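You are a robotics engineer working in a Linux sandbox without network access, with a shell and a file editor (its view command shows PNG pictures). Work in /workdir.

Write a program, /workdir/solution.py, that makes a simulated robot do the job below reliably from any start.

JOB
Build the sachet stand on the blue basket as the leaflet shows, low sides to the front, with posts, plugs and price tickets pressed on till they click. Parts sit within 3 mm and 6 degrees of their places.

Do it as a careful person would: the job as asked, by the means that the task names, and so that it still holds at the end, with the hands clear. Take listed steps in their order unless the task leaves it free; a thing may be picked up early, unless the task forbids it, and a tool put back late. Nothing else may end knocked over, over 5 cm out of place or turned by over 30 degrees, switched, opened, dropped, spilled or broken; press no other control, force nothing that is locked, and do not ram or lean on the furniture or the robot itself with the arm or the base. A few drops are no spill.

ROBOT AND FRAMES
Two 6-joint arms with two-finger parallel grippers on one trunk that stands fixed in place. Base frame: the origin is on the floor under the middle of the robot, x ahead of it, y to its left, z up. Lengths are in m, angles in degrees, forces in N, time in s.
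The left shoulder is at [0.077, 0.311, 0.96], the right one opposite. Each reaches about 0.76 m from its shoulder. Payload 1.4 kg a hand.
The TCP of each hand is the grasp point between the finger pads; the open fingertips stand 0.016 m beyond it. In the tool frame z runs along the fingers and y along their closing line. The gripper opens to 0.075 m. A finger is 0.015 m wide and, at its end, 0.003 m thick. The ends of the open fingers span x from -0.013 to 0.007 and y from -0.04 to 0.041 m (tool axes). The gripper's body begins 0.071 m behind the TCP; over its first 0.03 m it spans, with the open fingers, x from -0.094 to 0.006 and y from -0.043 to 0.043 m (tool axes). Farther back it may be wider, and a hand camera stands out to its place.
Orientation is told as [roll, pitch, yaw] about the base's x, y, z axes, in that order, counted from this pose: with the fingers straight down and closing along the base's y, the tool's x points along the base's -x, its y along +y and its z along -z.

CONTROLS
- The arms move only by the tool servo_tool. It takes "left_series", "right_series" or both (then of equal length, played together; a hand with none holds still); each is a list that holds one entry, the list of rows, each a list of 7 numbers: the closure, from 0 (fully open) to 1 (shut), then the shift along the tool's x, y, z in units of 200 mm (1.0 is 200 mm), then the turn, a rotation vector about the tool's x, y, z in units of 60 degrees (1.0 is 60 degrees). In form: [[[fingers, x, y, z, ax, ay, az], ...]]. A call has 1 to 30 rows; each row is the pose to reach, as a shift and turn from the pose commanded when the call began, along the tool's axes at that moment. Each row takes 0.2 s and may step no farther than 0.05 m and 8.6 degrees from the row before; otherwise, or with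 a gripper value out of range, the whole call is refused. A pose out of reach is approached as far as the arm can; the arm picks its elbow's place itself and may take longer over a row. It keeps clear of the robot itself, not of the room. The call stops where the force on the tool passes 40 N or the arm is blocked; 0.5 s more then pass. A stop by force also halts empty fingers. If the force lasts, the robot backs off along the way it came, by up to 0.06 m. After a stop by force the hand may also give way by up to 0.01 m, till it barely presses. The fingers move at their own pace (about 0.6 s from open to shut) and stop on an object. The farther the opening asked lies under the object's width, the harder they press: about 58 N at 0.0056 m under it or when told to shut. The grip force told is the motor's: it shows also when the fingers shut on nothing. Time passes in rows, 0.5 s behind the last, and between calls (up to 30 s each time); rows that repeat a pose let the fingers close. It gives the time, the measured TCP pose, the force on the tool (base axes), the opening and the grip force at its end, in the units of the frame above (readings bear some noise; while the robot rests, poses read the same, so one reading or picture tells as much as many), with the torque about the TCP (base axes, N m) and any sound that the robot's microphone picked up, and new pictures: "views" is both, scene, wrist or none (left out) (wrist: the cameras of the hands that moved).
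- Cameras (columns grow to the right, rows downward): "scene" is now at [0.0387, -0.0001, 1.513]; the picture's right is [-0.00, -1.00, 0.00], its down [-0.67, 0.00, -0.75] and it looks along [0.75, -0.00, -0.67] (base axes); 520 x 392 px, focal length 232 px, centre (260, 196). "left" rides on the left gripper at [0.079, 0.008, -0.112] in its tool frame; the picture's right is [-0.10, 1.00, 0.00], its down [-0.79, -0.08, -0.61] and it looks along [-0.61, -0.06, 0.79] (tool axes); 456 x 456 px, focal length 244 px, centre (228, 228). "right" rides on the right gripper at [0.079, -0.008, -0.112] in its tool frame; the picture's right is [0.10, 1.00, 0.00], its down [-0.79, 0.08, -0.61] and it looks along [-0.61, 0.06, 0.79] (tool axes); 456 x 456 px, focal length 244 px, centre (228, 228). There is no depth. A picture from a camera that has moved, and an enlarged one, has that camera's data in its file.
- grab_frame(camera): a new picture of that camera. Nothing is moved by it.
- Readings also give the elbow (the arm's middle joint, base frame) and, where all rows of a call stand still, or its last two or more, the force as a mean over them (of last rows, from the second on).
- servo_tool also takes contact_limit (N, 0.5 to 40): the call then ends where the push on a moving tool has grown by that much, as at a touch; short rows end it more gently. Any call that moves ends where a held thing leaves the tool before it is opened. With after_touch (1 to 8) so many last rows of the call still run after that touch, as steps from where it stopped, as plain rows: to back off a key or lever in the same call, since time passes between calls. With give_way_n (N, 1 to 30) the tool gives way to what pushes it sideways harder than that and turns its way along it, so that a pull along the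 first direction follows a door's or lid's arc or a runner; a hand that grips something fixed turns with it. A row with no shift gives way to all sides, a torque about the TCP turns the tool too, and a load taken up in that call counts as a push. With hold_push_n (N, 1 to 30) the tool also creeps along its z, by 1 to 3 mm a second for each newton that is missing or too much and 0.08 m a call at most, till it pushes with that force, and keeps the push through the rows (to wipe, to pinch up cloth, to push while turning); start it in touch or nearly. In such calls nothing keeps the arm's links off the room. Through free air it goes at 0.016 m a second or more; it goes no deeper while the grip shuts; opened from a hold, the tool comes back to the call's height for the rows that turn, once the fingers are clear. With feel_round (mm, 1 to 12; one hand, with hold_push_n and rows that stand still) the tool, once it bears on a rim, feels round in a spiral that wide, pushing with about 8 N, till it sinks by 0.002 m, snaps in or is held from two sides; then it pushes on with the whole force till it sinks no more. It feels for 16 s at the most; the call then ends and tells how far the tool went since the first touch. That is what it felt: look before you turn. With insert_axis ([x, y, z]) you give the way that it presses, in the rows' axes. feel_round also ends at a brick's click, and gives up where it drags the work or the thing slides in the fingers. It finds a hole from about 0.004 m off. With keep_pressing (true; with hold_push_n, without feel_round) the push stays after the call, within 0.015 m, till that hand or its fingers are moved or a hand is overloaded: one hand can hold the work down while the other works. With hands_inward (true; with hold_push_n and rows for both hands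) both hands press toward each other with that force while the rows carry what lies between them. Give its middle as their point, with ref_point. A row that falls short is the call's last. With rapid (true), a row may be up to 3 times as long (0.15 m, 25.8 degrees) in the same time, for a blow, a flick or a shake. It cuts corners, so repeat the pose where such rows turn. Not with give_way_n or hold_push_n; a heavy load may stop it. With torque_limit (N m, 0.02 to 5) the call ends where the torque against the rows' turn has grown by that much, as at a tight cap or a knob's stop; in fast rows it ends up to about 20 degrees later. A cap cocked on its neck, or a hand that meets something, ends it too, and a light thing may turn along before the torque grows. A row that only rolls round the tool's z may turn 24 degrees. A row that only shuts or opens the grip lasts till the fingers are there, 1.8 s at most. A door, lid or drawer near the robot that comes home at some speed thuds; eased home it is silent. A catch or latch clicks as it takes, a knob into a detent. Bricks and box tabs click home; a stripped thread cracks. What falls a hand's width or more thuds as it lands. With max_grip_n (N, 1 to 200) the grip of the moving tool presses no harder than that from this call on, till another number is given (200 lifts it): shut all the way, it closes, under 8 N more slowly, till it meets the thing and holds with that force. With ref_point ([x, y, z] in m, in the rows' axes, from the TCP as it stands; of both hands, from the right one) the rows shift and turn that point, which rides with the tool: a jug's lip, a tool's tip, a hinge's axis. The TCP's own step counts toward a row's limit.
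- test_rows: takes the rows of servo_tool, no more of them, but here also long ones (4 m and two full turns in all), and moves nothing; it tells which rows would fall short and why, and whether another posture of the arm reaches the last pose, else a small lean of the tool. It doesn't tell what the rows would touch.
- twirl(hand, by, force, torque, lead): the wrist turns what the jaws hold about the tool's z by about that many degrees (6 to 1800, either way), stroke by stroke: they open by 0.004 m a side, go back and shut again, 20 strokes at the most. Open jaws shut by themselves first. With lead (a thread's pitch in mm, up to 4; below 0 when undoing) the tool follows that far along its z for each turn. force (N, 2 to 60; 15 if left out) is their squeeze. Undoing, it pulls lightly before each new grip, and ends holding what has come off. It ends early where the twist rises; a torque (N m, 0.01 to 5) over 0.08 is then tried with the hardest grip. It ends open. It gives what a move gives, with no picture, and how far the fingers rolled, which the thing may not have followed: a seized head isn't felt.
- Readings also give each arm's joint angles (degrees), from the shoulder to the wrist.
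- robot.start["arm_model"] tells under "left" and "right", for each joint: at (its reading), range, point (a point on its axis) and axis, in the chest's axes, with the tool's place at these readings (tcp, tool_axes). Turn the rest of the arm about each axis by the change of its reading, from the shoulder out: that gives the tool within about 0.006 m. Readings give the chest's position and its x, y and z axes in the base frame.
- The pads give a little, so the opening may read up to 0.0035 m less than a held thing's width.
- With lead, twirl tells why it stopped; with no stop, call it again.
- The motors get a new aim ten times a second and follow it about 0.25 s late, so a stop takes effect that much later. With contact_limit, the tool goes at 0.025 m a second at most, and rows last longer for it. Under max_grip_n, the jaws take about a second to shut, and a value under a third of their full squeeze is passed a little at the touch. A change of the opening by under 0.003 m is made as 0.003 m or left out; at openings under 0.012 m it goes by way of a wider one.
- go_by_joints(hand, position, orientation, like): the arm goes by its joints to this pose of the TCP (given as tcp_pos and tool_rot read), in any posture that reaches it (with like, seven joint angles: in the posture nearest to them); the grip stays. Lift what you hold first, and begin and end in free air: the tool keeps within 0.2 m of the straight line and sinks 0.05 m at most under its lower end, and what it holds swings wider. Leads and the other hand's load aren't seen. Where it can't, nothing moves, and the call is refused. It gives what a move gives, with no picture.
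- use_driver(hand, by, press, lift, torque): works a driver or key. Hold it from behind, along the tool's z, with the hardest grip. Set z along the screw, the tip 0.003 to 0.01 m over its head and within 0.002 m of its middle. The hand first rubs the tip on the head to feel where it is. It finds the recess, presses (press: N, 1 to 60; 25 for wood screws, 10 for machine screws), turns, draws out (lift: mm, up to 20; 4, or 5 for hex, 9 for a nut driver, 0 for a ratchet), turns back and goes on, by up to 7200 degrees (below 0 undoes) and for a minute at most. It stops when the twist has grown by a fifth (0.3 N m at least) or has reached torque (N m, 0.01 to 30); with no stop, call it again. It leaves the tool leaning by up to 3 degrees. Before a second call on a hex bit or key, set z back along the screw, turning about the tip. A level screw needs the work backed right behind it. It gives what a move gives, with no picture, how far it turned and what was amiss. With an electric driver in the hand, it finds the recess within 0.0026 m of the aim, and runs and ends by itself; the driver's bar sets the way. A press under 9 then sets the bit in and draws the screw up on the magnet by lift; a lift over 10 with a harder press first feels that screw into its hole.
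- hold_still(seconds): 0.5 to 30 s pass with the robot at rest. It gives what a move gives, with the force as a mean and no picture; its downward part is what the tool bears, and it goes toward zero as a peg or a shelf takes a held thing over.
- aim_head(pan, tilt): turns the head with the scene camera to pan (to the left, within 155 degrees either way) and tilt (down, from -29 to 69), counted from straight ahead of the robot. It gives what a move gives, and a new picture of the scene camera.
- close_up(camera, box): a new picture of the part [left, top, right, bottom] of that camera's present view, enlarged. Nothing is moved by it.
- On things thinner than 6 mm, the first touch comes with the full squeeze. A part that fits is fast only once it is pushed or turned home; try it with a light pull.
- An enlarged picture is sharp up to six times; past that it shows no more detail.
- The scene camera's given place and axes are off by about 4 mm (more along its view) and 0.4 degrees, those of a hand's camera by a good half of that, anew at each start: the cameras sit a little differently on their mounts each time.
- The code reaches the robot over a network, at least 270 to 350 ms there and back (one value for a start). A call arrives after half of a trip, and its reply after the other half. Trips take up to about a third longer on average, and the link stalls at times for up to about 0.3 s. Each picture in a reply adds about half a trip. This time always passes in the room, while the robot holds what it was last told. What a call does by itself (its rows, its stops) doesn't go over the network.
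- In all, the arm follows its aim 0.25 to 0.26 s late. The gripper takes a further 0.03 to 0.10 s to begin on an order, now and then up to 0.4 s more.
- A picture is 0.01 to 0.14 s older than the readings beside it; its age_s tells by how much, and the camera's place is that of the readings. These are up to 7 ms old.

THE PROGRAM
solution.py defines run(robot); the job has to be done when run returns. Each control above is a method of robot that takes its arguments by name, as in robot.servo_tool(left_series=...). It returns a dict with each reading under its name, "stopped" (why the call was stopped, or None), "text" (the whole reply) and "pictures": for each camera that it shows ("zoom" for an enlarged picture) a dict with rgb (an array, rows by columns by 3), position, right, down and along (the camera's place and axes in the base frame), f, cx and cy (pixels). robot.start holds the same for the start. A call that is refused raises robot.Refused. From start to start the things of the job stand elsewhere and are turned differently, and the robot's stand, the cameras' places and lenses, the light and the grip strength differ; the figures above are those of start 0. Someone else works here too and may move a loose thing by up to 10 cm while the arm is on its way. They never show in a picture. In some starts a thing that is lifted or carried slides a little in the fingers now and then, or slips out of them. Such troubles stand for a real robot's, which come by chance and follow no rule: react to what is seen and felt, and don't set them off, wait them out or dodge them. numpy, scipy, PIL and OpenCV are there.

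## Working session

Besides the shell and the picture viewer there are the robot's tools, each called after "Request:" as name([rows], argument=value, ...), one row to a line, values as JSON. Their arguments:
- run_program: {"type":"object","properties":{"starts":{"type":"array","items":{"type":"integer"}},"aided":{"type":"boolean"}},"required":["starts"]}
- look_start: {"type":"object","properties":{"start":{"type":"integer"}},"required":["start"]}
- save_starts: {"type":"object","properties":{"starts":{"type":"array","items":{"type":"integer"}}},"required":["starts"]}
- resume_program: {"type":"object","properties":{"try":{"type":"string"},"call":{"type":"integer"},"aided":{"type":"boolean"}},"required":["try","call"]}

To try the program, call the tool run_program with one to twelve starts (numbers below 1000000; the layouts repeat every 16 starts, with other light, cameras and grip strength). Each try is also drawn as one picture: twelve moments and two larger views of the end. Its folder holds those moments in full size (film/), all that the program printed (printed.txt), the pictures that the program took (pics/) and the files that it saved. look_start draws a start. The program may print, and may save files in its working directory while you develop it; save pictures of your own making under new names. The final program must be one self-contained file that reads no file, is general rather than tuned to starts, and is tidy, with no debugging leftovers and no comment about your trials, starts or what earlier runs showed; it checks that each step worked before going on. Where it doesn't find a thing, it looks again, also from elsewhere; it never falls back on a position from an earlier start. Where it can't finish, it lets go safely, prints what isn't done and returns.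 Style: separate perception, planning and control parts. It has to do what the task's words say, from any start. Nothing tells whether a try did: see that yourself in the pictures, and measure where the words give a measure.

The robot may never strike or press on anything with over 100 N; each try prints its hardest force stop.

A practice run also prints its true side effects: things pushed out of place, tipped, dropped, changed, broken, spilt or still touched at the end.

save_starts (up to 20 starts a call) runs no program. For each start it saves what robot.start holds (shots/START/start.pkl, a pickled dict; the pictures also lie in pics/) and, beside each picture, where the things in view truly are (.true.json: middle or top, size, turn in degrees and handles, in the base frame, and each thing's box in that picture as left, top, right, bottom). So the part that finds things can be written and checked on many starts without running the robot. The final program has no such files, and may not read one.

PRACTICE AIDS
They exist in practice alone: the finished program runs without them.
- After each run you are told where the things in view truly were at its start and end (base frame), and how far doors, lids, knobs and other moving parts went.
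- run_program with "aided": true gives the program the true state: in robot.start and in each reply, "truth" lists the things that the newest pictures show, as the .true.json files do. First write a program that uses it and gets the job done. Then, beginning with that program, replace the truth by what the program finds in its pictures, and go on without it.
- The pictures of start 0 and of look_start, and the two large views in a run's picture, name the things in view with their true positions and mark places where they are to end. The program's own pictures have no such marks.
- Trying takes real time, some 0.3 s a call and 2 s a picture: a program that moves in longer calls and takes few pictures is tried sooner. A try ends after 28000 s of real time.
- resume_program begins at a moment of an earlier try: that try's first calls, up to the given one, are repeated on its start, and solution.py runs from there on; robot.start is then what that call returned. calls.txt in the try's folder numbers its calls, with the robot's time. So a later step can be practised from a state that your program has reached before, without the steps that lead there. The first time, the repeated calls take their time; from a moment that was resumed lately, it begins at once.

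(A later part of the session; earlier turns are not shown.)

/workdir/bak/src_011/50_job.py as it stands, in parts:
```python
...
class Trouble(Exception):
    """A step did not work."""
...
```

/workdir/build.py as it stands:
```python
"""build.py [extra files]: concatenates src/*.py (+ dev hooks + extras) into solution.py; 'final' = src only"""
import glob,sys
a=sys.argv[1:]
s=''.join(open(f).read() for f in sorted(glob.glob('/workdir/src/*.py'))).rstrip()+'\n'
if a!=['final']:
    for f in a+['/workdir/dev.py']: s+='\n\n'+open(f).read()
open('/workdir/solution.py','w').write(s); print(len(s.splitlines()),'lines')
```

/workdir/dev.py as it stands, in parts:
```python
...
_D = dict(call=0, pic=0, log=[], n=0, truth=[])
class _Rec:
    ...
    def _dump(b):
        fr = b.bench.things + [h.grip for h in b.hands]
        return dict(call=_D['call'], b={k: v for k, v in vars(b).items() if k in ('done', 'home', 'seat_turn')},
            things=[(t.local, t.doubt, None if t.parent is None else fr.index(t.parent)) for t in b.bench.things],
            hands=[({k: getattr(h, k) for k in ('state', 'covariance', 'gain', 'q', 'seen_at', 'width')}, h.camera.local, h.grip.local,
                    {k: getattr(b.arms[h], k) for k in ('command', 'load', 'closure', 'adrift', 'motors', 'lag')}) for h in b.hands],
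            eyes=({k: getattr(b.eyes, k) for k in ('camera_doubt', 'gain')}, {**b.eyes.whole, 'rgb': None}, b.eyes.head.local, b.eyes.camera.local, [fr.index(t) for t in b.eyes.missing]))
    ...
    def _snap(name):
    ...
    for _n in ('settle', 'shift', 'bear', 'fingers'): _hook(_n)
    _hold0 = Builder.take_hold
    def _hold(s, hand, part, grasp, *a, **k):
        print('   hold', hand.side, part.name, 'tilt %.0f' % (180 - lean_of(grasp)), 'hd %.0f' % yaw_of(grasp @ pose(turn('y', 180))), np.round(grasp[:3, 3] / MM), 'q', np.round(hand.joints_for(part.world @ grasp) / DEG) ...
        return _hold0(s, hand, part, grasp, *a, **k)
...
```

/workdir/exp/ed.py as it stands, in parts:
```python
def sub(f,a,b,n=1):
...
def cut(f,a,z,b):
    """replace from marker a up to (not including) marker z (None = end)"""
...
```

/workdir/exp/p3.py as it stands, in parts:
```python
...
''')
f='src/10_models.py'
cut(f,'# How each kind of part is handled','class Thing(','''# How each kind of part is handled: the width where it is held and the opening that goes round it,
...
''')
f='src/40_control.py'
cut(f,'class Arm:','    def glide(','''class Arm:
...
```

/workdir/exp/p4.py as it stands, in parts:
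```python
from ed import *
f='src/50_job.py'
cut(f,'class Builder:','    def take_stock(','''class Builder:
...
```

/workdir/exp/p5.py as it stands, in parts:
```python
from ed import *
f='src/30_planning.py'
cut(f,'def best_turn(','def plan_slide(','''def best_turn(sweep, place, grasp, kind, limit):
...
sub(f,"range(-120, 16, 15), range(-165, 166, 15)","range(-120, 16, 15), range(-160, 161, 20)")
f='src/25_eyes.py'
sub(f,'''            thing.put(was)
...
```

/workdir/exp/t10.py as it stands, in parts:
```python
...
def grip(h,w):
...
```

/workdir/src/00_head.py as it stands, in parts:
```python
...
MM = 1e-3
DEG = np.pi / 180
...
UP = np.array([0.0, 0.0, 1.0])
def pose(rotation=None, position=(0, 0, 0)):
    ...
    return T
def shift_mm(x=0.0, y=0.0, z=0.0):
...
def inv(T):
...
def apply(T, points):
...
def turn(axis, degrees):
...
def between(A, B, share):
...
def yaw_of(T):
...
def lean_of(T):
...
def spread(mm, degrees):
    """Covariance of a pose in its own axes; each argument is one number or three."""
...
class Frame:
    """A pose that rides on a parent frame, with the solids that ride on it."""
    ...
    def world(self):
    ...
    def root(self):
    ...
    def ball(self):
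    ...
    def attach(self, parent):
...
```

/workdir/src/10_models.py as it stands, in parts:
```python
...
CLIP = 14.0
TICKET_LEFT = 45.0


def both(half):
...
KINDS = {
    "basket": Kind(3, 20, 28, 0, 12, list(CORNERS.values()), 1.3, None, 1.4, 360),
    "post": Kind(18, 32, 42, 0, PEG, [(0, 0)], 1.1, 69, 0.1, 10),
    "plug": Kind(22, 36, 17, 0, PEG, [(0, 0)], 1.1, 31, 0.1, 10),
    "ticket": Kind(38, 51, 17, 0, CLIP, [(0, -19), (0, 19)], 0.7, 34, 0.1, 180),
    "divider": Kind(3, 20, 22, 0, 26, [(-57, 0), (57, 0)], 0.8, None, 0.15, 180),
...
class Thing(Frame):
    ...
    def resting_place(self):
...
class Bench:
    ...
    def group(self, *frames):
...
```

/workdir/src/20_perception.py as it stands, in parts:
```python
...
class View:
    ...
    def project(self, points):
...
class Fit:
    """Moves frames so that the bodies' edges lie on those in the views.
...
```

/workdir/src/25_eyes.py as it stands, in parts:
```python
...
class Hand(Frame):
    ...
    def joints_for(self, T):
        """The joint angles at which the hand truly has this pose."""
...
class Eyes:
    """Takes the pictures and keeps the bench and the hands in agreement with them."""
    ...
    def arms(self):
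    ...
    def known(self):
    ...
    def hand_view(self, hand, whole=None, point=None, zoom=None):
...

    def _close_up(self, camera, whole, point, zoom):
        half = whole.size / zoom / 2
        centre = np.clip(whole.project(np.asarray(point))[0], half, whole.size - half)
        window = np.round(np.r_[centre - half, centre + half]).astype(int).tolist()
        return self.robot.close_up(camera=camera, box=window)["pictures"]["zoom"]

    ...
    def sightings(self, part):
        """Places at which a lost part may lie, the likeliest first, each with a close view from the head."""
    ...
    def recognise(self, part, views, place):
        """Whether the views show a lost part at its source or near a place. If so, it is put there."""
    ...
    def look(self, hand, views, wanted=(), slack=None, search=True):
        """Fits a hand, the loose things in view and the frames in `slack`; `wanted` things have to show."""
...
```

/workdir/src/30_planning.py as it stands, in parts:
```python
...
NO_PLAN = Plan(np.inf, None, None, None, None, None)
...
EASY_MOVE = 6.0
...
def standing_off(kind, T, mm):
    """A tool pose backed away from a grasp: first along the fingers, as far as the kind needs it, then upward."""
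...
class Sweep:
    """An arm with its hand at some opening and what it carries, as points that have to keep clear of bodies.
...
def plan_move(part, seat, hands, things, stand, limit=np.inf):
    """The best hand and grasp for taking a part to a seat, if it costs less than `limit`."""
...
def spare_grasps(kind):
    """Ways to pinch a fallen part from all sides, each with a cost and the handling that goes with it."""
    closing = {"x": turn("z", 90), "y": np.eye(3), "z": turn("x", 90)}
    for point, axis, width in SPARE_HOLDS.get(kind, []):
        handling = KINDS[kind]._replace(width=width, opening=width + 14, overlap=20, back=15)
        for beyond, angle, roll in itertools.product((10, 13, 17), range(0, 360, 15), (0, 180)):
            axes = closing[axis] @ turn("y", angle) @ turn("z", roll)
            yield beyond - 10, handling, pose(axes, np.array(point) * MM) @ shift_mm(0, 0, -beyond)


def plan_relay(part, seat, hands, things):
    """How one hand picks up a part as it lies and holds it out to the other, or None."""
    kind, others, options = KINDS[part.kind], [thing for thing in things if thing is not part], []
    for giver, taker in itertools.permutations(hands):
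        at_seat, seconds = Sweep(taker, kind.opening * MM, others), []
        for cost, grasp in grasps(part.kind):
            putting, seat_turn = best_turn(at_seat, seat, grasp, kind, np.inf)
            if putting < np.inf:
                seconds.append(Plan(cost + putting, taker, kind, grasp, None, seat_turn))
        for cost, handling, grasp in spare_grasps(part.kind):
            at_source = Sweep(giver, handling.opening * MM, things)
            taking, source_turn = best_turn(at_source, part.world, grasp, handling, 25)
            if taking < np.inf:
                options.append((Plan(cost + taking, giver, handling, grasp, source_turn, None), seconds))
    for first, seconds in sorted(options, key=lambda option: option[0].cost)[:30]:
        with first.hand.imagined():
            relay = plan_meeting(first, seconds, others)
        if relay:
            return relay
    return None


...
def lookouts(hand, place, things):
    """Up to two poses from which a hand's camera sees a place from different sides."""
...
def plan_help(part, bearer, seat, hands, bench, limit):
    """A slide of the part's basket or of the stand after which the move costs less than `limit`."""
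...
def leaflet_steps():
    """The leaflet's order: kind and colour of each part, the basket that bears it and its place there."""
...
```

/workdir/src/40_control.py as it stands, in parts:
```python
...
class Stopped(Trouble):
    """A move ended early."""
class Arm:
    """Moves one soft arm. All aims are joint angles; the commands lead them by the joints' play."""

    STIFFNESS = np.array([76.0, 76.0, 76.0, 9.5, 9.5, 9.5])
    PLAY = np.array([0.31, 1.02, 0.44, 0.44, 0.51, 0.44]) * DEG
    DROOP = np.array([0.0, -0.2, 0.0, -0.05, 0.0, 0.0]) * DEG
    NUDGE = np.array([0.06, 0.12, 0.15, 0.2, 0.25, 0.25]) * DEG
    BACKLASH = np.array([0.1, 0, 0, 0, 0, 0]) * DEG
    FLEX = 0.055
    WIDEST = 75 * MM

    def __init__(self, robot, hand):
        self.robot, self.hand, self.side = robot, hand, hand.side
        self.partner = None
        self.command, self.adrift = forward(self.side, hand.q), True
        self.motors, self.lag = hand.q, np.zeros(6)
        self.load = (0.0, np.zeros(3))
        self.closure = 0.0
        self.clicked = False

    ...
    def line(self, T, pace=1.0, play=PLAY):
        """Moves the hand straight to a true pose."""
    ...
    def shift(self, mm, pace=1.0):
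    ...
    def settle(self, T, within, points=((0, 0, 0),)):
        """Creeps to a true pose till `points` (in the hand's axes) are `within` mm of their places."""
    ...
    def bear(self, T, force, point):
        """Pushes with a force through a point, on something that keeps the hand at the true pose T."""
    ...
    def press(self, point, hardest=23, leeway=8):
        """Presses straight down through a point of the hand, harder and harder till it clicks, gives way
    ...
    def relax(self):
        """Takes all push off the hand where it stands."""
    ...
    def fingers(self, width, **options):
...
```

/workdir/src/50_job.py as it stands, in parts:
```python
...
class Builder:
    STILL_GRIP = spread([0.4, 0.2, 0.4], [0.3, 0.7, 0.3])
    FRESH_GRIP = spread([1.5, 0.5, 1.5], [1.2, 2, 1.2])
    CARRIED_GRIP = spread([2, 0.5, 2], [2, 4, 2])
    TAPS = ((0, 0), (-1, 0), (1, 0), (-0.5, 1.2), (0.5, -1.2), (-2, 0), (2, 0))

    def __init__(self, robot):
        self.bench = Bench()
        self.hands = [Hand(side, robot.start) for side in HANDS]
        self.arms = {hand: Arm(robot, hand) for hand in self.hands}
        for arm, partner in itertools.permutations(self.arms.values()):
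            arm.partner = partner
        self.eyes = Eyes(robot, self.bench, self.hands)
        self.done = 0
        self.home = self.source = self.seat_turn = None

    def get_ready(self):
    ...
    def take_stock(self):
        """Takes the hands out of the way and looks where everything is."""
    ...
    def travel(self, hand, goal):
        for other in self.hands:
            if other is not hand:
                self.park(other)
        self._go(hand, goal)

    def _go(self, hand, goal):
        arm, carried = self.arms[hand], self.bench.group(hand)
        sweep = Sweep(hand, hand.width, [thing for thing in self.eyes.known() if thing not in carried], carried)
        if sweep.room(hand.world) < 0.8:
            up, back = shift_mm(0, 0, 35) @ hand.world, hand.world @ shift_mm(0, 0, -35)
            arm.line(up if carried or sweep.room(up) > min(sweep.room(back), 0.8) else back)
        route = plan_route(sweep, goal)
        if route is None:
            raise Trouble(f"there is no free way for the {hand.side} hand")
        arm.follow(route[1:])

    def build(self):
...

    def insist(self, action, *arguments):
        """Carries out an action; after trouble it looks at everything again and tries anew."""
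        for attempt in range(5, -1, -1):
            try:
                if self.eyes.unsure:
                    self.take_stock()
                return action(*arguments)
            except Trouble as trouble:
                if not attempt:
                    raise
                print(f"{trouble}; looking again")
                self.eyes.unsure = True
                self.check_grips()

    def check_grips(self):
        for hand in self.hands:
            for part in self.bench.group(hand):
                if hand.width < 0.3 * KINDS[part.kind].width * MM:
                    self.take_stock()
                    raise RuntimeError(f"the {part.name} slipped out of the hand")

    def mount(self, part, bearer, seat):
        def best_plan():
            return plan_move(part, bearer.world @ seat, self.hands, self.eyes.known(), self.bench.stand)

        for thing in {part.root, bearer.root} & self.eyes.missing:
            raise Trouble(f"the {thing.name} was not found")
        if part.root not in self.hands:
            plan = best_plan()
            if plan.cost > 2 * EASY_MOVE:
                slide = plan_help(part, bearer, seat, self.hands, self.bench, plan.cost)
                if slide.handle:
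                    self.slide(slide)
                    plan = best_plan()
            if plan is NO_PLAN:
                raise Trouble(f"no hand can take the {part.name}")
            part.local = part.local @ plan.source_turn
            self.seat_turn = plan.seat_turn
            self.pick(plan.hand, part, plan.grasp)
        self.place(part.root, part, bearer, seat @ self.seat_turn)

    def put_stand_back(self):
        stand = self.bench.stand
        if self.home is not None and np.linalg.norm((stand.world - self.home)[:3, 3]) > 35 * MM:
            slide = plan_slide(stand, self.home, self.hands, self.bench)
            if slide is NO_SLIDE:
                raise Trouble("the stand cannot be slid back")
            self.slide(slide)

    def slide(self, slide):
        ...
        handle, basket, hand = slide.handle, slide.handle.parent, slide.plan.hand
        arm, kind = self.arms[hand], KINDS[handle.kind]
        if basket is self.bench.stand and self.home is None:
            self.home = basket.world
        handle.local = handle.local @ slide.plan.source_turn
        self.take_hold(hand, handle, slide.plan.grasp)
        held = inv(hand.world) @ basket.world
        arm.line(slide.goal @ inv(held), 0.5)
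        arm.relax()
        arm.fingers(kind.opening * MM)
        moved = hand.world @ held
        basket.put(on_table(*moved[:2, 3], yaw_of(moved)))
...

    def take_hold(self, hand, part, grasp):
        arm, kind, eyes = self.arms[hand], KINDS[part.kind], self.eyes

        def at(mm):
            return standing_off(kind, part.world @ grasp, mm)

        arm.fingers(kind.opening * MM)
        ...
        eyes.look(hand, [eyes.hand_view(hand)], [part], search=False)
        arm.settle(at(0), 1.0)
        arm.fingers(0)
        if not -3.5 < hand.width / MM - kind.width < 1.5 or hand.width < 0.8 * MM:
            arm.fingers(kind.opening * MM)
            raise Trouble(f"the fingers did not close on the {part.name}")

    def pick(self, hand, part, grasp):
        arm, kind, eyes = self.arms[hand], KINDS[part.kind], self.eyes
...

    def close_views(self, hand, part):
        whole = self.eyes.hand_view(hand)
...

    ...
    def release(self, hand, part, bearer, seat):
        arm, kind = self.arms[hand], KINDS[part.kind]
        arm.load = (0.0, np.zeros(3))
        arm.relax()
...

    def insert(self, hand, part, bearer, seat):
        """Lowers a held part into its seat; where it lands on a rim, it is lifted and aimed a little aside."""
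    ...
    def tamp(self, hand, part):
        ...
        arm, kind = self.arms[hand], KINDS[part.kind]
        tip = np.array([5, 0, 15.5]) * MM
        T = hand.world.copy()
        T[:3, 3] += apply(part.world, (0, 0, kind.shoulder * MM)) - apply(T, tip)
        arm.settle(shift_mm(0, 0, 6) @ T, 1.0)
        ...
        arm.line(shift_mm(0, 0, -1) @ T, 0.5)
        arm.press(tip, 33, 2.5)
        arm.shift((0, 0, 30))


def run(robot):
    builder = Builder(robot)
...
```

```bash
cd /workdir && cat > /tmp/e.py <<'E'
import sys; sys.path.insert(0,'/workdir/exp')
from ed import *
f='src/30_planning.py'
cut(f,'        for beyond, angle, roll in','def plan_relay','''        for (k, on_pad), angle, roll in itertools.product(enumerate(ever_shallower), range(0, 360, 10), (0, 180)):
            axes = closing[axis] @ turn("y", angle) @ turn("z", roll)
            yield 3 * k, handling, pose(axes, np.array(point) * MM) @ inv(shift_mm(*on_pad))


''')
sub(f,'''"z": turn("x", 90)}
''','''"z": turn("x", 90)}
    ever_shallower = ((0, 0, 10), (2, 0, 13), (2, 0, 16.5), (7.5, 0, 16.5))
''')
f='src/50_job.py'
sub(f,'self.home = self.source = self.seat_turn = None','self.home = self.plan = self.relay = None\n        self.setbacks = 0')
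cut(f,'    def insist(','    def put_stand_back','''    def insist(self, action, *arguments):
        """Carries out an action; after trouble it looks at everything again and tries anew."""
        for self.setbacks in itertools.count():
            try:
                if self.eyes.unsure:
                    self.take_stock()
                return action(*arguments)
            except Trouble as trouble:
                self.eyes.unsure = True
                self.check_grips()
                if self.setbacks == self.PATIENCE:
                    raise
                print(f"{trouble}; looking again")

    def check_grips(self):
        for hand, arm in self.arms.items():
            for part in self.bench.group(hand):
                with contextlib.suppress(Stopped):
                    arm.fingers(0)
                if hand.width < 0.8 * MM:
                    print(f"the {part.name} has slipped out of the {hand.side} hand")
                    arm.load = Arm.NO_LOAD
                    part.attach(None)
                    self.eyes.missing.add(part)

    def mount(self, part, bearer, seat):
        if bearer.root in self.eyes.missing:
            raise Trouble(f"the {bearer.root.name} was not found")
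        if part.root not in self.hands:
            if part.root in self.eyes.missing or self.setbacks > 1:
                self.seek(part)
            plan = self.choose(part, bearer, seat)
            part.local = part.local @ plan.source_turn
            self.pick(part, plan)
        if part.root is not self.plan.hand:
            self.hand_over(part, self.relay)
        self.place(part.root, part, bearer, seat @ self.plan.seat_turn)

    def seek(self, part):
        """Looks closely for a part, from the head and from a hand, wherever it may have got to."""
        for place, overview in self.eyes.sightings(part):
            hand, views = self.hands[int(place[1] < 0)], [overview]
            for T in list(lookouts(hand, place, self.eyes.known())):
                self.travel(hand, T)
                views.append(self.eyes.still(hand, place, 4 * part.ball[1] + 0.06))
            if self.eyes.recognise(part, views, place):
                return
        if part.root in self.eyes.missing:
            raise Trouble(f"the {part.name} was not found")

    def choose(self, part, bearer, seat):
        """Plans a part's way to its seat, sliding a basket first where that helps; gives the plan for picking it up."""
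        def best_plan():
            return plan_move(part, bearer.world @ seat, self.hands, self.eyes.known(), self.bench.stand)

        self.plan = best_plan()
        if self.plan.cost > 2 * EASY_MOVE and lean_of(part.world) < 45:
            slide = plan_help(part, bearer, seat, self.hands, self.bench, self.plan.cost)
            if slide.handle:
                self.slide(slide)
                self.plan = best_plan()
        if self.plan is not NO_PLAN:
            return self.plan
        self.relay = None if part.parent else plan_relay(part, bearer.world @ seat, self.hands, self.eyes.known())
        if not self.relay:
            raise Trouble(f"no hand can take the {part.name}")
        self.plan = self.relay.second
        return self.relay.first

''')
sub(f,'''        arm, kind = self.arms[hand], KINDS[handle.kind]
''','''        arm, kind = self.arms[hand], slide.plan.kind
''')
sub(f,'self.take_hold(hand, handle, slide.plan.grasp)','self.take_hold(handle, slide.plan)')
sub(f,'''    def take_hold(self, hand, part, grasp):
        arm, kind, eyes = self.arms[hand], KINDS[part.kind], self.eyes

        def at(mm):
            return standing_off(kind, part.world @ grasp, mm)
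''','''    def take_hold(self, part, plan):
        hand, arm, kind, eyes = plan.hand, self.arms[plan.hand], plan.kind, self.eyes

        def at(mm):
            return standing_off(kind, part.world @ plan.grasp, mm)
''')
sub(f,'''        arm.settle(at(0), 1.0)
        arm.fingers(0)
''','''        arm.settle(at(0), 1.0)
        if np.ptp(apply(part.world, part.corners)[:, 2]) < 8 * MM:
            arm.bear(at(0), -3 * UP, FINGERTIP)
        arm.fingers(0)
''')
cut(f,'    def pick(self','    def close_views','''    def grip(self, part, plan):
        """Takes hold of a part and sees how it sits in the fingers."""
        hand = plan.hand
        self.take_hold(part, plan)
        if part.root not in self.hands:
            part.source = part.resting_place()
        hand.grip.local = np.eye(4)
        part.attach(hand.grip)
        part.local[1, 3] -= (part.local @ plan.grasp)[1, 3]
        self.arms[hand].load = (plan.kind.weight, apply(part.local, part.ball[0]))

    def pick(self, part, plan):
        hand, arm, eyes = plan.hand, self.arms[plan.hand], self.eyes
        self.grip(part, plan)
        eyes.look(hand, [eyes.hand_view(hand)], slack={hand.grip: self.FRESH_GRIP}, search=False)
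        start = hand.world
        for rise in (8, plan.kind.depth + 4, plan.kind.depth + 30):
            arm.line(shift_mm(0, 0, rise) @ start)
        eyes.look(hand, self.close_views(hand, part), [part], {hand.grip: self.CARRIED_GRIP})

    def hand_over(self, part, relay):
        """Passes a part from the hand that picked it up to the one that can put it in."""
        giver, arm, second = relay.first.hand, self.arms[relay.first.hand], relay.second
        self.travel(giver, relay.meeting @ inv(part.world) @ giver.world)
        self.eyes.look(giver, self.close_views(giver, part), [part], {giver.grip: self.CARRIED_GRIP})
        self.grip(part, second._replace(kind=second.kind._replace(back=99), grasp=second.source_turn @ second.grasp))
        arm.load = Arm.NO_LOAD
        arm.fingers(relay.first.kind.opening * MM)
        arm.line(giver.world @ shift_mm(0, 0, -50))
        self.eyes.look(second.hand, self.close_views(second.hand, part), [part], {second.hand.grip: self.CARRIED_GRIP})

''')
sub(f,'"""Takes hold of a part and sees how it sits in the fingers."""','"""Takes hold of a part, which rides on the hand from then on."""')
sub(f,'''            if other is not hand:
''','''            if other is not hand and not self.bench.group(other):
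''')
sub(f,'''        sweep = Sweep(hand, hand.width, [thing for thing in self.eyes.known() if thing not in carried], carried)
''','''        obstacles = [thing for thing in self.eyes.known() if thing not in carried] + arm.partner.hand.bodies
        sweep = Sweep(hand, hand.width, obstacles, carried)
''')
sub(f,'arm.load = (0.0, np.zeros(3))','arm.load = Arm.NO_LOAD')
sub(f,'''        tip = np.array([5, 0, 15.5]) * MM
''','')
sub(f,'apply(T, tip)','apply(T, FINGERTIP)')
sub(f,'arm.press(tip, 33, 2.5)','arm.press(FINGERTIP, 33, 2.5)')
sub(f,'''        arm.relax()
        arm.fingers(kind.opening * MM)
        part.parent''','''        arm.relax()
        arm.fingers(max(kind.opening * MM, hand.width + 10 * MM))
        part.parent''')
cut(f,'def run(robot)',None,'''    def give_up(self):
        """Puts back what the hands hold and takes them out of the way."""
        for hand in self.hands:
            for part in self.bench.group(hand):
                with contextlib.suppress(Trouble):
                    self.insist(self.put_back, hand, part)
        for action in (self.put_stand_back, self.take_stock):
            with contextlib.suppress(Trouble):
                self.insist(action)

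    def put_back(self, hand, part):
        if part.root is hand:
            self.insert(hand, part, part.source.parent or Frame("table"), part.source.local)
            self.release(hand, part, part.source.parent, part.source.local)


def run(robot):
    builder = Builder(robot)
    try:
        builder.get_ready()
        builder.build()
        print("the stand is built")
    except (Trouble, robot.Refused) as trouble:
        print(f"cannot go on: {trouble}")
        for kind, colour, bearer, _ in list(leaflet_steps())[builder.done:]:
            print(f"not done: {colour} {kind} on the {bearer} basket")
        builder.give_up()
''')
sub(f,'''        arm.shift((0, 0, 30))


    def give_up''','''        arm.shift((0, 0, 30))

    def give_up''')
sub(f,'''    TAPS = (''','''    PATIENCE = 7
    TAPS = (''')
f='src/40_control.py'
sub(f,'self.load = (0.0, np.zeros(3))','self.load = self.NO_LOAD')
sub(f,'''    WIDEST = 75 * MM
''','''    WIDEST = 75 * MM
    NO_LOAD = (0.0, np.zeros(3))
''')
sub('src/10_models.py','''TICKET_LEFT = 45.0
''','''TICKET_LEFT = 45.0
FINGERTIP = np.array([5, 0, 15.5]) * MM
''')
sub('src/25_eyes.py','''    def _close_up(''','''    def still(self, hand, point, span):
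        """A hand's close view of `span` metres round a point, which stays valid when the hand moves on."""
        whole = self.hand_view(hand)
        self.look(hand, [whole])
        view = self.hand_view(hand, whole, point, max(whole.size[0] / whole.f * whole.project(point)[1] / span, 1))
        view.camera = Frame("camera", local=hand.camera.world)
        return view

    def _close_up(''')
f='dev.py'
cut(f,'    def _hold(s','    Builder.take_hold','''    def _hold(s, part, plan):
        hand, grasp = plan.hand, plan.grasp
        print('   hold', hand.side, part.name, 'tilt %.0f' % (180 - lean_of(grasp)), 'hd %.0f' % yaw_of(grasp @ pose(turn('y', 180))), np.round(grasp[:3, 3] / MM), 'w', plan.kind.width, 'q', np.round(hand.joints_for(part.world @ grasp) / DEG))
        return _hold0(s, part, plan)
    _rec0 = Eyes.recognise
    def _rec(s, part, views, place):
        _snap('rec%d' % _D['call']); Fit.run = _run0
        _pk.dump((part.name, place, [(np.clip(v.rgb, 0, 255).astype(np.uint8), v.camera.world, v.f, v.centre) for v in views]), open('rec%d.pkl' % _D['call'], 'wb'))
        r = _rec0(s, part, views, place); Fit.run = _run
        print('   recognise c%d' % _D['call'], r, len(views), 'views', np.round(place / MM), '->', np.round(apply(part.world, part.ball[0]) / MM), 'lean %.0f' % lean_of(part.world), part.parent and part.parent.name)
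        Fit(views, [part], s.known(), {part: spread(0.01, 0.01)}).run(False)
        return r
    Eyes.recognise = _rec
''')
sub(f,"if k in ('done', 'home', 'seat_turn')","if k in ('done', 'home')")
E
./py /tmp/e.py;  ./py exp/t58.py 3 1 1 1 8 8 15 15
```

```text
1 divider [ 0.49 -0.47] yaw 198 lean 90 gap 25 direct inf 0s 3s ('right 12.2 w30 4.7', [36.0, -0.0, 99.0, 28.0, -17.0, 55.0], [-29.0, -12.0, 121.0, -6.0, 11.0, -34.0])
1 divider [ 0.43 -0.45] yaw -22 lean 90 gap 3 direct inf 0s 3s ('right 11.5 w30 4.7', [55.0, -2.0, 137.0, -47.0, 35.0, -90.0], [-31.0, 14.0, 68.0, 52.0, 30.0, 27.0])
1 divider [ 0.58 -0.21] yaw 184 lean 90 gap 5 direct inf 0s 4s ('right 14.5 w30 4.7', [41.0, -6.0, 107.0, 20.0, -5.0, 59.0], [-29.0, -12.0, 121.0, -6.0, 11.0, -34.0])
8 divider [ 0.59 -0.22] yaw 2 lean 90 gap 5 direct inf 0s 4s ('right 17.4 w30 3.9', [49.0, -9.0, 134.0, -34.0, -10.0, -78.0], [-30.0, 16.0, 67.0, 52.0, 29.0, 13.0])
8 divider [ 0.58 -0.19] yaw 178 lean 90 gap 2 direct inf 0s 4s None
15 divider [ 0.59 -0.27] yaw 161 lean 90 gap 14 direct inf 0s 3s ('right 14.6 w30 5.2', [41.0, -6.0, 107.0, 20.0, -4.0, 59.0], [-33.0, -15.0, 133.0, -25.0, 0.0, -36.0])
15 divider [ 0.62 -0.28] yaw -9 lean 90 gap 40 direct inf 0s 2s ('right 14.7 w30 5.2', [29.0, -10.0, 127.0, -13.0, -33.0, -76.0], [-28.0, 18.0, 64.0, 53.0, 26.0, -3.0])
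```

```bash
cd /workdir && cat > exp/opt_drop.py <<'E'
_ORDER=globals().get('_ORDER',[0,1,2,3,17,4,18])
_dropped=set()
_place0=Builder.place
def _place(self,hand,part,bearer,seat):
    arm=self.arms[hand]
    if self.done not in _dropped:
        _dropped.add(self.done)
        share=max(_RNG[0].uniform(-0.15,0.7),0)
        goal=shift_mm(0,0,60)@bearer.world@seat@inv(part.world)@hand.world
        if share:
            arm.shift((0,0,_RNG[0].uniform(10,40))); self._go(hand,between(hand.world,goal,share))
            arm.line(hand.world@pose(turn('y',_RNG[0].normal()*8)@turn('x',_RNG[0].normal()*5)))
        print('   DROP share %.2f at'%share,apply(part.world,part.ball[0]),'c',_D['call'])
        arm.fingers(KINDS[part.kind].opening*MM)
        raise Stopped('test drop')
    if part.kind=='plug' and len(_ORDER)<19:
        self.insert(hand,part,bearer,seat); self.release(hand,part,bearer,seat); return
    return _place0(self,hand,part,bearer,seat)
Builder.place=_place
_RNG=[0]
def _build(self):
    _RNG[0]=np.random.default_rng(int(abs(self.bench.stand.world[0,3])*1e6))
    steps=list(leaflet_steps())
    for n in _ORDER:
        kind,colour,bearer,at=steps[n]; self.done=n
        if kind=='plug': bearer='green'
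        part=min([t for t in self.bench.things if (t.kind,t.colour)==(kind,colour) and (t.parent is None or t.parent.colour=='wood')],key=lambda p:p.world[1,3])
        try: self.insist(self.mount,part,self.bench.baskets[bearer],shift_mm(*at)); print('RESULT ok',n,self.setbacks)
        except Trouble as e:
            print('RESULT failed',n,e); self.give_up()
            if part in self.eyes.missing: self.bench.things.remove(part); self.eyes.missing.remove(part)
Builder.build=_build
Builder.PATIENCE=3
E
./py build.py exp/opt_drop.py
```

```text
2165 lines
```

Request:
run_program(starts=[0,3,6,9,11,13], aided=true)

```text
start 0: the program ran to its end; ended at 2537 s after 889 calls; force stops 4, the hardest at 48 N; side effects: stand divider on the floor; stand blue post is still touched; picture: runs/021_start0/film.png
truly, at the start (base frame, m): blue basket middle [0.635, -0.045, 0.762], turned -97.0 degrees; red basket middle [0.733, 0.218, 0.762], turned -117.0 degrees; basket divider middle [0.526, -0.256, 0.774], turned -94.0 degrees; green basket middle [0.692, -0.35, 0.762], turned -92.0 degrees; basket divider middle [0.523, -0.296, 0.774], turned -94.0 degrees; header sign middle [0.769, -0.043, 0.781], turned -90.0 degrees; blue price ticket middle [0.491, -0.106, 0.769], turned -96.0 degrees; blue post middle [0.488, 0.304, 0.788], turned -87.0 degrees; blue post middle [0.49, 0.264, 0.788], turned -87.0 degrees; blue post middle [0.492, 0.224, 0.788], turned -87.0 degrees; blue post middle [0.494, 0.184, 0.788], turned -87.0 degrees; red price ticket middle [0.503, 0.01, 0.769], turned -96.0 degrees; red post middle [0.532, 0.306, 0.788], turned -87.0 degrees; red post middle [0.534, 0.266, 0.788], turned -87.0 degrees; red post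 middle [0.536, 0.226, 0.788], turned -87.0 degrees; red post middle [0.538, 0.186, 0.788], turned -87.0 degrees
truly, at the end (base frame, m): blue basket middle [0.693, 0.069, 0.762], turned -124.0 degrees; basket divider middle [0.202, -0.194, 0.001], turned -61.0 degrees; red basket middle [0.766, 0.265, 0.762], turned -121.0 degrees; basket divider middle [0.589, -0.047, 0.774], turned -37.0 degrees; green basket middle [0.714, -0.357, 0.762], turned -101.0 degrees; basket divider middle [0.541, -0.12, 0.752], turned -126.0 degrees; header sign middle [0.78, -0.043, 0.781], turned -92.0 degrees; blue price ticket middle [0.669, 0.14, 0.773], turned -124.0 degrees; blue post middle [0.488, 0.304, 0.788], turned -87.0 degrees; blue post middle [0.49, 0.264, 0.788], turned -87.0 degrees; blue post middle [0.492, 0.224, 0.788], turned -87.0 degrees; blue post middle [0.268, -0.45, 0.999], turned 109.0 degrees; red price ticket middle [0.484, 0.018, 0.769], turned -129.0 degrees; red post middle [0.532, 0.307, 0.788], turned -87.0 degrees; red post middle [0.534, 0.267, 0.788], turned -87.0 degrees; red post middle [0.536, 0.227, 0.788], turned -87.0 degrees

start 3: the program ran to its end; ended at 2700 s after 944 calls; force stops 4, the hardest at 46 N; side effects: stand blue post on the floor; stand blue post on the floor; picture: runs/021_start3/film.png
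truly, at the start (base frame, m): blue basket middle [0.593, -0.05, 0.762], turned -83.0 degrees; basket divider middle [0.479, -0.209, 0.774], turned -89.0 degrees; red basket middle [0.685, 0.211, 0.762], turned -81.0 degrees; basket divider middle [0.48, -0.249, 0.774], turned -89.0 degrees; green basket middle [0.651, -0.351, 0.762], turned -84.0 degrees; basket divider middle [0.48, -0.289, 0.774], turned -89.0 degrees; header sign middle [0.759, -0.108, 0.781], turned -84.0 degrees; blue price ticket middle [0.466, -0.133, 0.769], turned -89.0 degrees; blue post middle [0.435, 0.239, 0.788], turned -66.0 degrees; blue post middle [0.451, 0.203, 0.788], turned -66.0 degrees; blue post middle [0.468, 0.166, 0.788], turned -66.0 degrees; blue post middle [0.484, 0.13, 0.788], turned -66.0 degrees; red price ticket middle [0.463, -0.017, 0.769], turned -89.0 degrees; red post middle [0.476, 0.257, 0.788], turned -66.0 degrees; red post middle [0.492, 0.221, 0.788], turned -66.0 degrees; red post middle [0.508, 0.184, 0.788], turned -66.0 degrees
truly, at the end (base frame, m): blue basket middle [0.665, 0.04, 0.762], turned -86.0 degrees; basket divider middle [0.547, 0.04, 0.774], turned -102.0 degrees; red basket middle [0.688, 0.246, 0.762], turned -85.0 degrees; basket divider middle [0.546, 0.0, 0.774], turned -102.0 degrees; green basket middle [0.651, -0.351, 0.762], turned -84.0 degrees; basket divider middle [0.546, -0.032, 0.762], turned -102.0 degrees; header sign middle [0.763, -0.108, 0.781], turned -86.0 degrees; blue price ticket middle [0.602, 0.081, 0.773], turned -86.0 degrees; blue post middle [-0.267, 0.235, 0.009], turned -64.0 degrees; blue post middle [0.611, -0.059, 0.812], turned 80.0 degrees; blue post middle [0.684, 0.049, 0.753], turned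 -9.0 degrees; red price ticket middle [0.462, 0.138, 0.769], turned -99.0 degrees; red post middle [0.482, 0.313, 0.788], turned -69.0 degrees; red post middle [0.496, 0.274, 0.788], turned -71.0 degrees; red post middle [0.51, 0.237, 0.788], turned -73.0 degrees; red post middle [0.524, 0.199, 0.788], turned -70.0 degrees

start 6: the program ran to its end; ended at 6493 s after 1826 calls; force stops 0; side effects: stand blue post on the floor; stand blue post on the floor; stand red post on the floor; stand blue ticket is still touched; picture: runs/021_start6/film.png
truly, at the start (base frame, m): blue basket middle [0.637, -0.045, 0.762], turned -86.0 degrees; basket divider middle [0.49, -0.209, 0.774], turned -96.0 degrees; red basket middle [0.659, 0.215, 0.762], turned -94.0 degrees; basket divider middle [0.485, -0.249, 0.774], turned -96.0 degrees; green basket middle [0.676, -0.329, 0.762], turned -97.0 degrees; basket divider middle [0.481, -0.289, 0.774], turned -96.0 degrees; header sign middle [0.758, -0.05, 0.781], turned -90.0 degrees; blue price ticket middle [0.505, -0.12, 0.769], turned -81.0 degrees; blue post middle [0.462, 0.225, 0.788], turned -79.0 degrees; blue post middle [0.469, 0.186, 0.788], turned -79.0 degrees; blue post middle [0.476, 0.147, 0.788], turned -79.0 degrees; blue post middle [0.484, 0.107, 0.788], turned -79.0 degrees; red price ticket middle [0.486, -0.006, 0.769], turned -81.0 degrees; red post middle [0.505, 0.233, 0.788], turned -79.0 degrees; red post middle [0.512, 0.194, 0.788], turned -79.0 degrees; red post middle [0.52, 0.155, 0.788], turned -79.0 degrees
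truly, at the end (base frame, m): blue basket middle [0.589, -0.358, 0.762], turned -85.0 degrees; basket divider middle [0.466, -0.266, 0.774], turned -126.0 degrees; red basket middle [0.587, -0.154, 0.762], turned -85.0 degrees; basket divider middle [0.444, -0.299, 0.774], turned -126.0 degrees; green basket middle [0.701, -0.546, 0.762], turned -72.0 degrees; basket divider middle [0.467, -0.364, 0.766], turned 23.0 degrees; header sign middle [0.758, -0.05, 0.781], turned -90.0 degrees; blue price ticket middle [0.285, 0.446, 0.98], turned 90.0 degrees; blue post middle [0.569, 0.289, 0.749], turned -155.0 degrees; blue post middle [0.479, 0.008, 0.77], turned -83.0 degrees; red price ticket middle [0.425, -0.092, 0.769], turned -52.0 degrees; red post middle [0.727, 0.338, 0.749], turned -43.0 degrees; red post middle [0.504, 0.352, 0.749], turned -131.0 degrees; red post middle [0.563, 0.033, 0.749], turned -33.0 degrees; green price ticket middle [0.46, -0.137, 0.769], turned -52.0 degrees; corner plug middle [0.46, -0.404, 0.764], turned -86.0 degrees

start 9: the program ran to its end; ended at 1887 s after 604 calls; force stops 4, the hardest at 84 N; side effects: stand blue post is still touched; picture: runs/021_start9/film.png
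truly, at the start (base frame, m): blue basket middle [0.622, -0.078, 0.762], turned -94.0 degrees; basket divider middle [0.509, -0.233, 0.774], turned -94.0 degrees; red basket middle [0.666, 0.203, 0.762], turned -90.0 degrees; green basket middle [0.695, -0.35, 0.762], turned -108.0 degrees; basket divider middle [0.503, -0.312, 0.774], turned -94.0 degrees; header sign middle [0.763, -0.076, 0.781], turned -82.0 degrees; blue price ticket middle [0.499, -0.082, 0.769], turned -74.0 degrees; blue post middle [0.473, 0.24, 0.788], turned -85.0 degrees; blue post middle [0.477, 0.2, 0.788], turned -85.0 degrees; blue post middle [0.48, 0.16, 0.788], turned -85.0 degrees; blue post middle [0.484, 0.121, 0.788], turned -85.0 degrees; red price ticket middle [0.467, 0.029, 0.769], turned -74.0 degrees; red post middle [0.517, 0.244, 0.788], turned -85.0 degrees; red post middle [0.52, 0.204, 0.788], turned -85.0 degrees; red post middle [0.524, 0.164, 0.788], turned -85.0 degrees; red post middle [0.528, 0.125, 0.788], turned -85.0 degrees
truly, at the end (base frame, m): blue basket middle [0.666, -0.041, 0.762], turned -96.0 degrees; basket divider middle [0.577, -0.153, 0.774], turned -121.0 degrees; red basket middle [0.666, 0.203, 0.762], turned -90.0 degrees; basket divider middle [0.574, -0.195, 0.774], turned -120.0 degrees; green basket middle [0.695, -0.35, 0.762], turned -108.0 degrees; basket divider middle [0.665, -0.041, 0.77], turned 84.0 degrees; header sign middle [0.767, -0.075, 0.781], turned -84.0 degrees; blue price ticket middle [0.611, 0.01, 0.773], turned -96.0 degrees; blue post middle [0.481, 0.28, 0.788], turned -101.0 degrees; blue post middle [0.473, 0.241, 0.788], turned -101.0 degrees; blue post middle [0.465, 0.202, 0.788], turned -101.0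 degrees; blue post middle [0.282, -0.444, 0.988], turned 61.0 degrees; red price ticket middle [0.418, 0.127, 0.769], turned -51.0 degrees; red post middle [0.524, 0.271, 0.788], turned -102.0 degrees; red post middle [0.516, 0.232, 0.788], turned -102.0 degrees; red post middle [0.508, 0.193, 0.788], turned -102.0 degrees

start 11: the program ran to its end; ended at 3399 s after 1045 calls; force stops 0; side effects: stand blue post on the floor; stand blue post on the floor; stand knob on the floor; picture: runs/021_start11/film.png
truly, at the start (base frame, m): blue basket middle [0.609, -0.071, 0.762], turned -87.0 degrees; basket divider middle [0.476, -0.232, 0.774], turned -104.0 degrees; red basket middle [0.736, 0.209, 0.762], turned -104.0 degrees; basket divider middle [0.466, -0.27, 0.774], turned -104.0 degrees; green basket middle [0.678, -0.356, 0.762], turned -104.0 degrees; basket divider middle [0.457, -0.309, 0.774], turned -104.0 degrees; header sign middle [0.736, -0.07, 0.781], turned -91.0 degrees; blue price ticket middle [0.474, -0.104, 0.769], turned -83.0 degrees; blue post middle [0.488, 0.234, 0.788], turned -102.0 degrees; blue post middle [0.48, 0.195, 0.788], turned -102.0 degrees; blue post middle [0.472, 0.156, 0.788], turned -102.0 degrees; blue post middle [0.464, 0.117, 0.788], turned -102.0 degrees; red price ticket middle [0.459, 0.011, 0.769], turned -83.0 degrees; red post middle [0.531, 0.225, 0.788], turned -102.0 degrees; red post middle [0.523, 0.186, 0.788], turned -102.0 degrees; red post middle [0.515, 0.147, 0.788], turned -102.0 degrees
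truly, at the end (base frame, m): blue basket middle [0.605, -0.08, 0.762], turned -88.0 degrees; basket divider middle [0.475, -0.231, 0.774], turned -103.0 degrees; red basket middle [0.736, 0.209, 0.762], turned -104.0 degrees; basket divider middle [0.466, -0.27, 0.774], turned -103.0 degrees; green basket middle [0.678, -0.356, 0.762], turned -104.0 degrees; basket divider middle [0.491, -0.149, 0.741], turned -33.0 degrees; header sign middle [0.736, -0.07, 0.781], turned -91.0 degrees; blue price ticket middle [0.543, -0.037, 0.773], turned -88.0 degrees; blue post middle [0.423, 0.117, 0.749], turned -149.0 degrees; blue post middle [0.618, -0.007, 0.753], turned 107.0 degrees; red price ticket middle [0.39, 0.079, 0.769], turned -84.0 degrees; red post middle [0.535, 0.232, 0.788], turned -106.0 degrees; red post middle [0.525, 0.193, 0.788], turned -106.0 degrees; red post middle [0.514, 0.155, 0.788], turned -106.0 degrees; red post middle [0.503, 0.116, 0.788], turned -106.0 degrees; green price ticket middle [0.393, 0.038, 0.769], turned -85.0 degrees

start 13: the program ran to its end; ended at 3335 s after 1105 calls; force stops 0; side effects: stand blue post is still touched; picture: runs/021_start13/film.png
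truly, at the start (base frame, m): blue basket middle [0.643, -0.043, 0.762], turned -94.0 degrees; basket divider middle [0.514, -0.223, 0.774], turned -65.0 degrees; red basket middle [0.712, 0.222, 0.762], turned -72.0 degrees; basket divider middle [0.531, -0.26, 0.774], turned -65.0 degrees; green basket middle [0.701, -0.354, 0.762], turned -87.0 degrees; basket divider middle [0.548, -0.296, 0.774], turned -65.0 degrees; header sign middle [0.763, -0.063, 0.781], turned -89.0 degrees; blue price ticket middle [0.474, -0.092, 0.769], turned -110.0 degrees; blue post middle [0.428, 0.204, 0.788], turned -66.0 degrees; blue post middle [0.444, 0.167, 0.788], turned -66.0 degrees; blue post middle [0.46, 0.13, 0.788], turned -66.0 degrees; blue post middle [0.476, 0.094, 0.788], turned -66.0 degrees; red price ticket middle [0.513, 0.018, 0.769], turned -110.0 degrees; red post middle [0.468, 0.221, 0.788], turned -66.0 degrees; red post middle [0.484, 0.185, 0.788], turned -66.0 degrees; red post middle [0.5, 0.148, 0.788], turned -66.0 degrees
truly, at the end (base frame, m): blue basket middle [0.644, -0.045, 0.762], turned -94.0 degrees; basket divider middle [0.514, -0.224, 0.774], turned -65.0 degrees; red basket middle [0.718, 0.218, 0.762], turned -72.0 degrees; basket divider middle [0.53, -0.258, 0.774], turned -65.0 degrees; green basket middle [0.708, -0.357, 0.762], turned -83.0 degrees; basket divider middle [0.541, -0.278, 0.772], turned -65.0 degrees; header sign middle [0.763, -0.063, 0.781], turned -89.0 degrees; blue price ticket middle [0.588, 0.004, 0.773], turned -94.0 degrees; blue post middle [0.281, 0.452, 0.994], turned 45.0 degrees; blue post middle [0.662, 0.059, 0.749], turned 86.0 degrees; blue post middle [0.535, 0.084, 0.749], turned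 111.0 degrees; blue post middle [0.697, -0.144, 0.812], turned -100.0 degrees; red price ticket middle [0.516, 0.016, 0.769], turned -110.0 degrees; red post middle [0.468, 0.221, 0.788], turned -66.0 degrees; red post middle [0.484, 0.185, 0.788], turned -66.0 degrees; red post middle [0.5, 0.148, 0.788], turned -66.0 degrees
```

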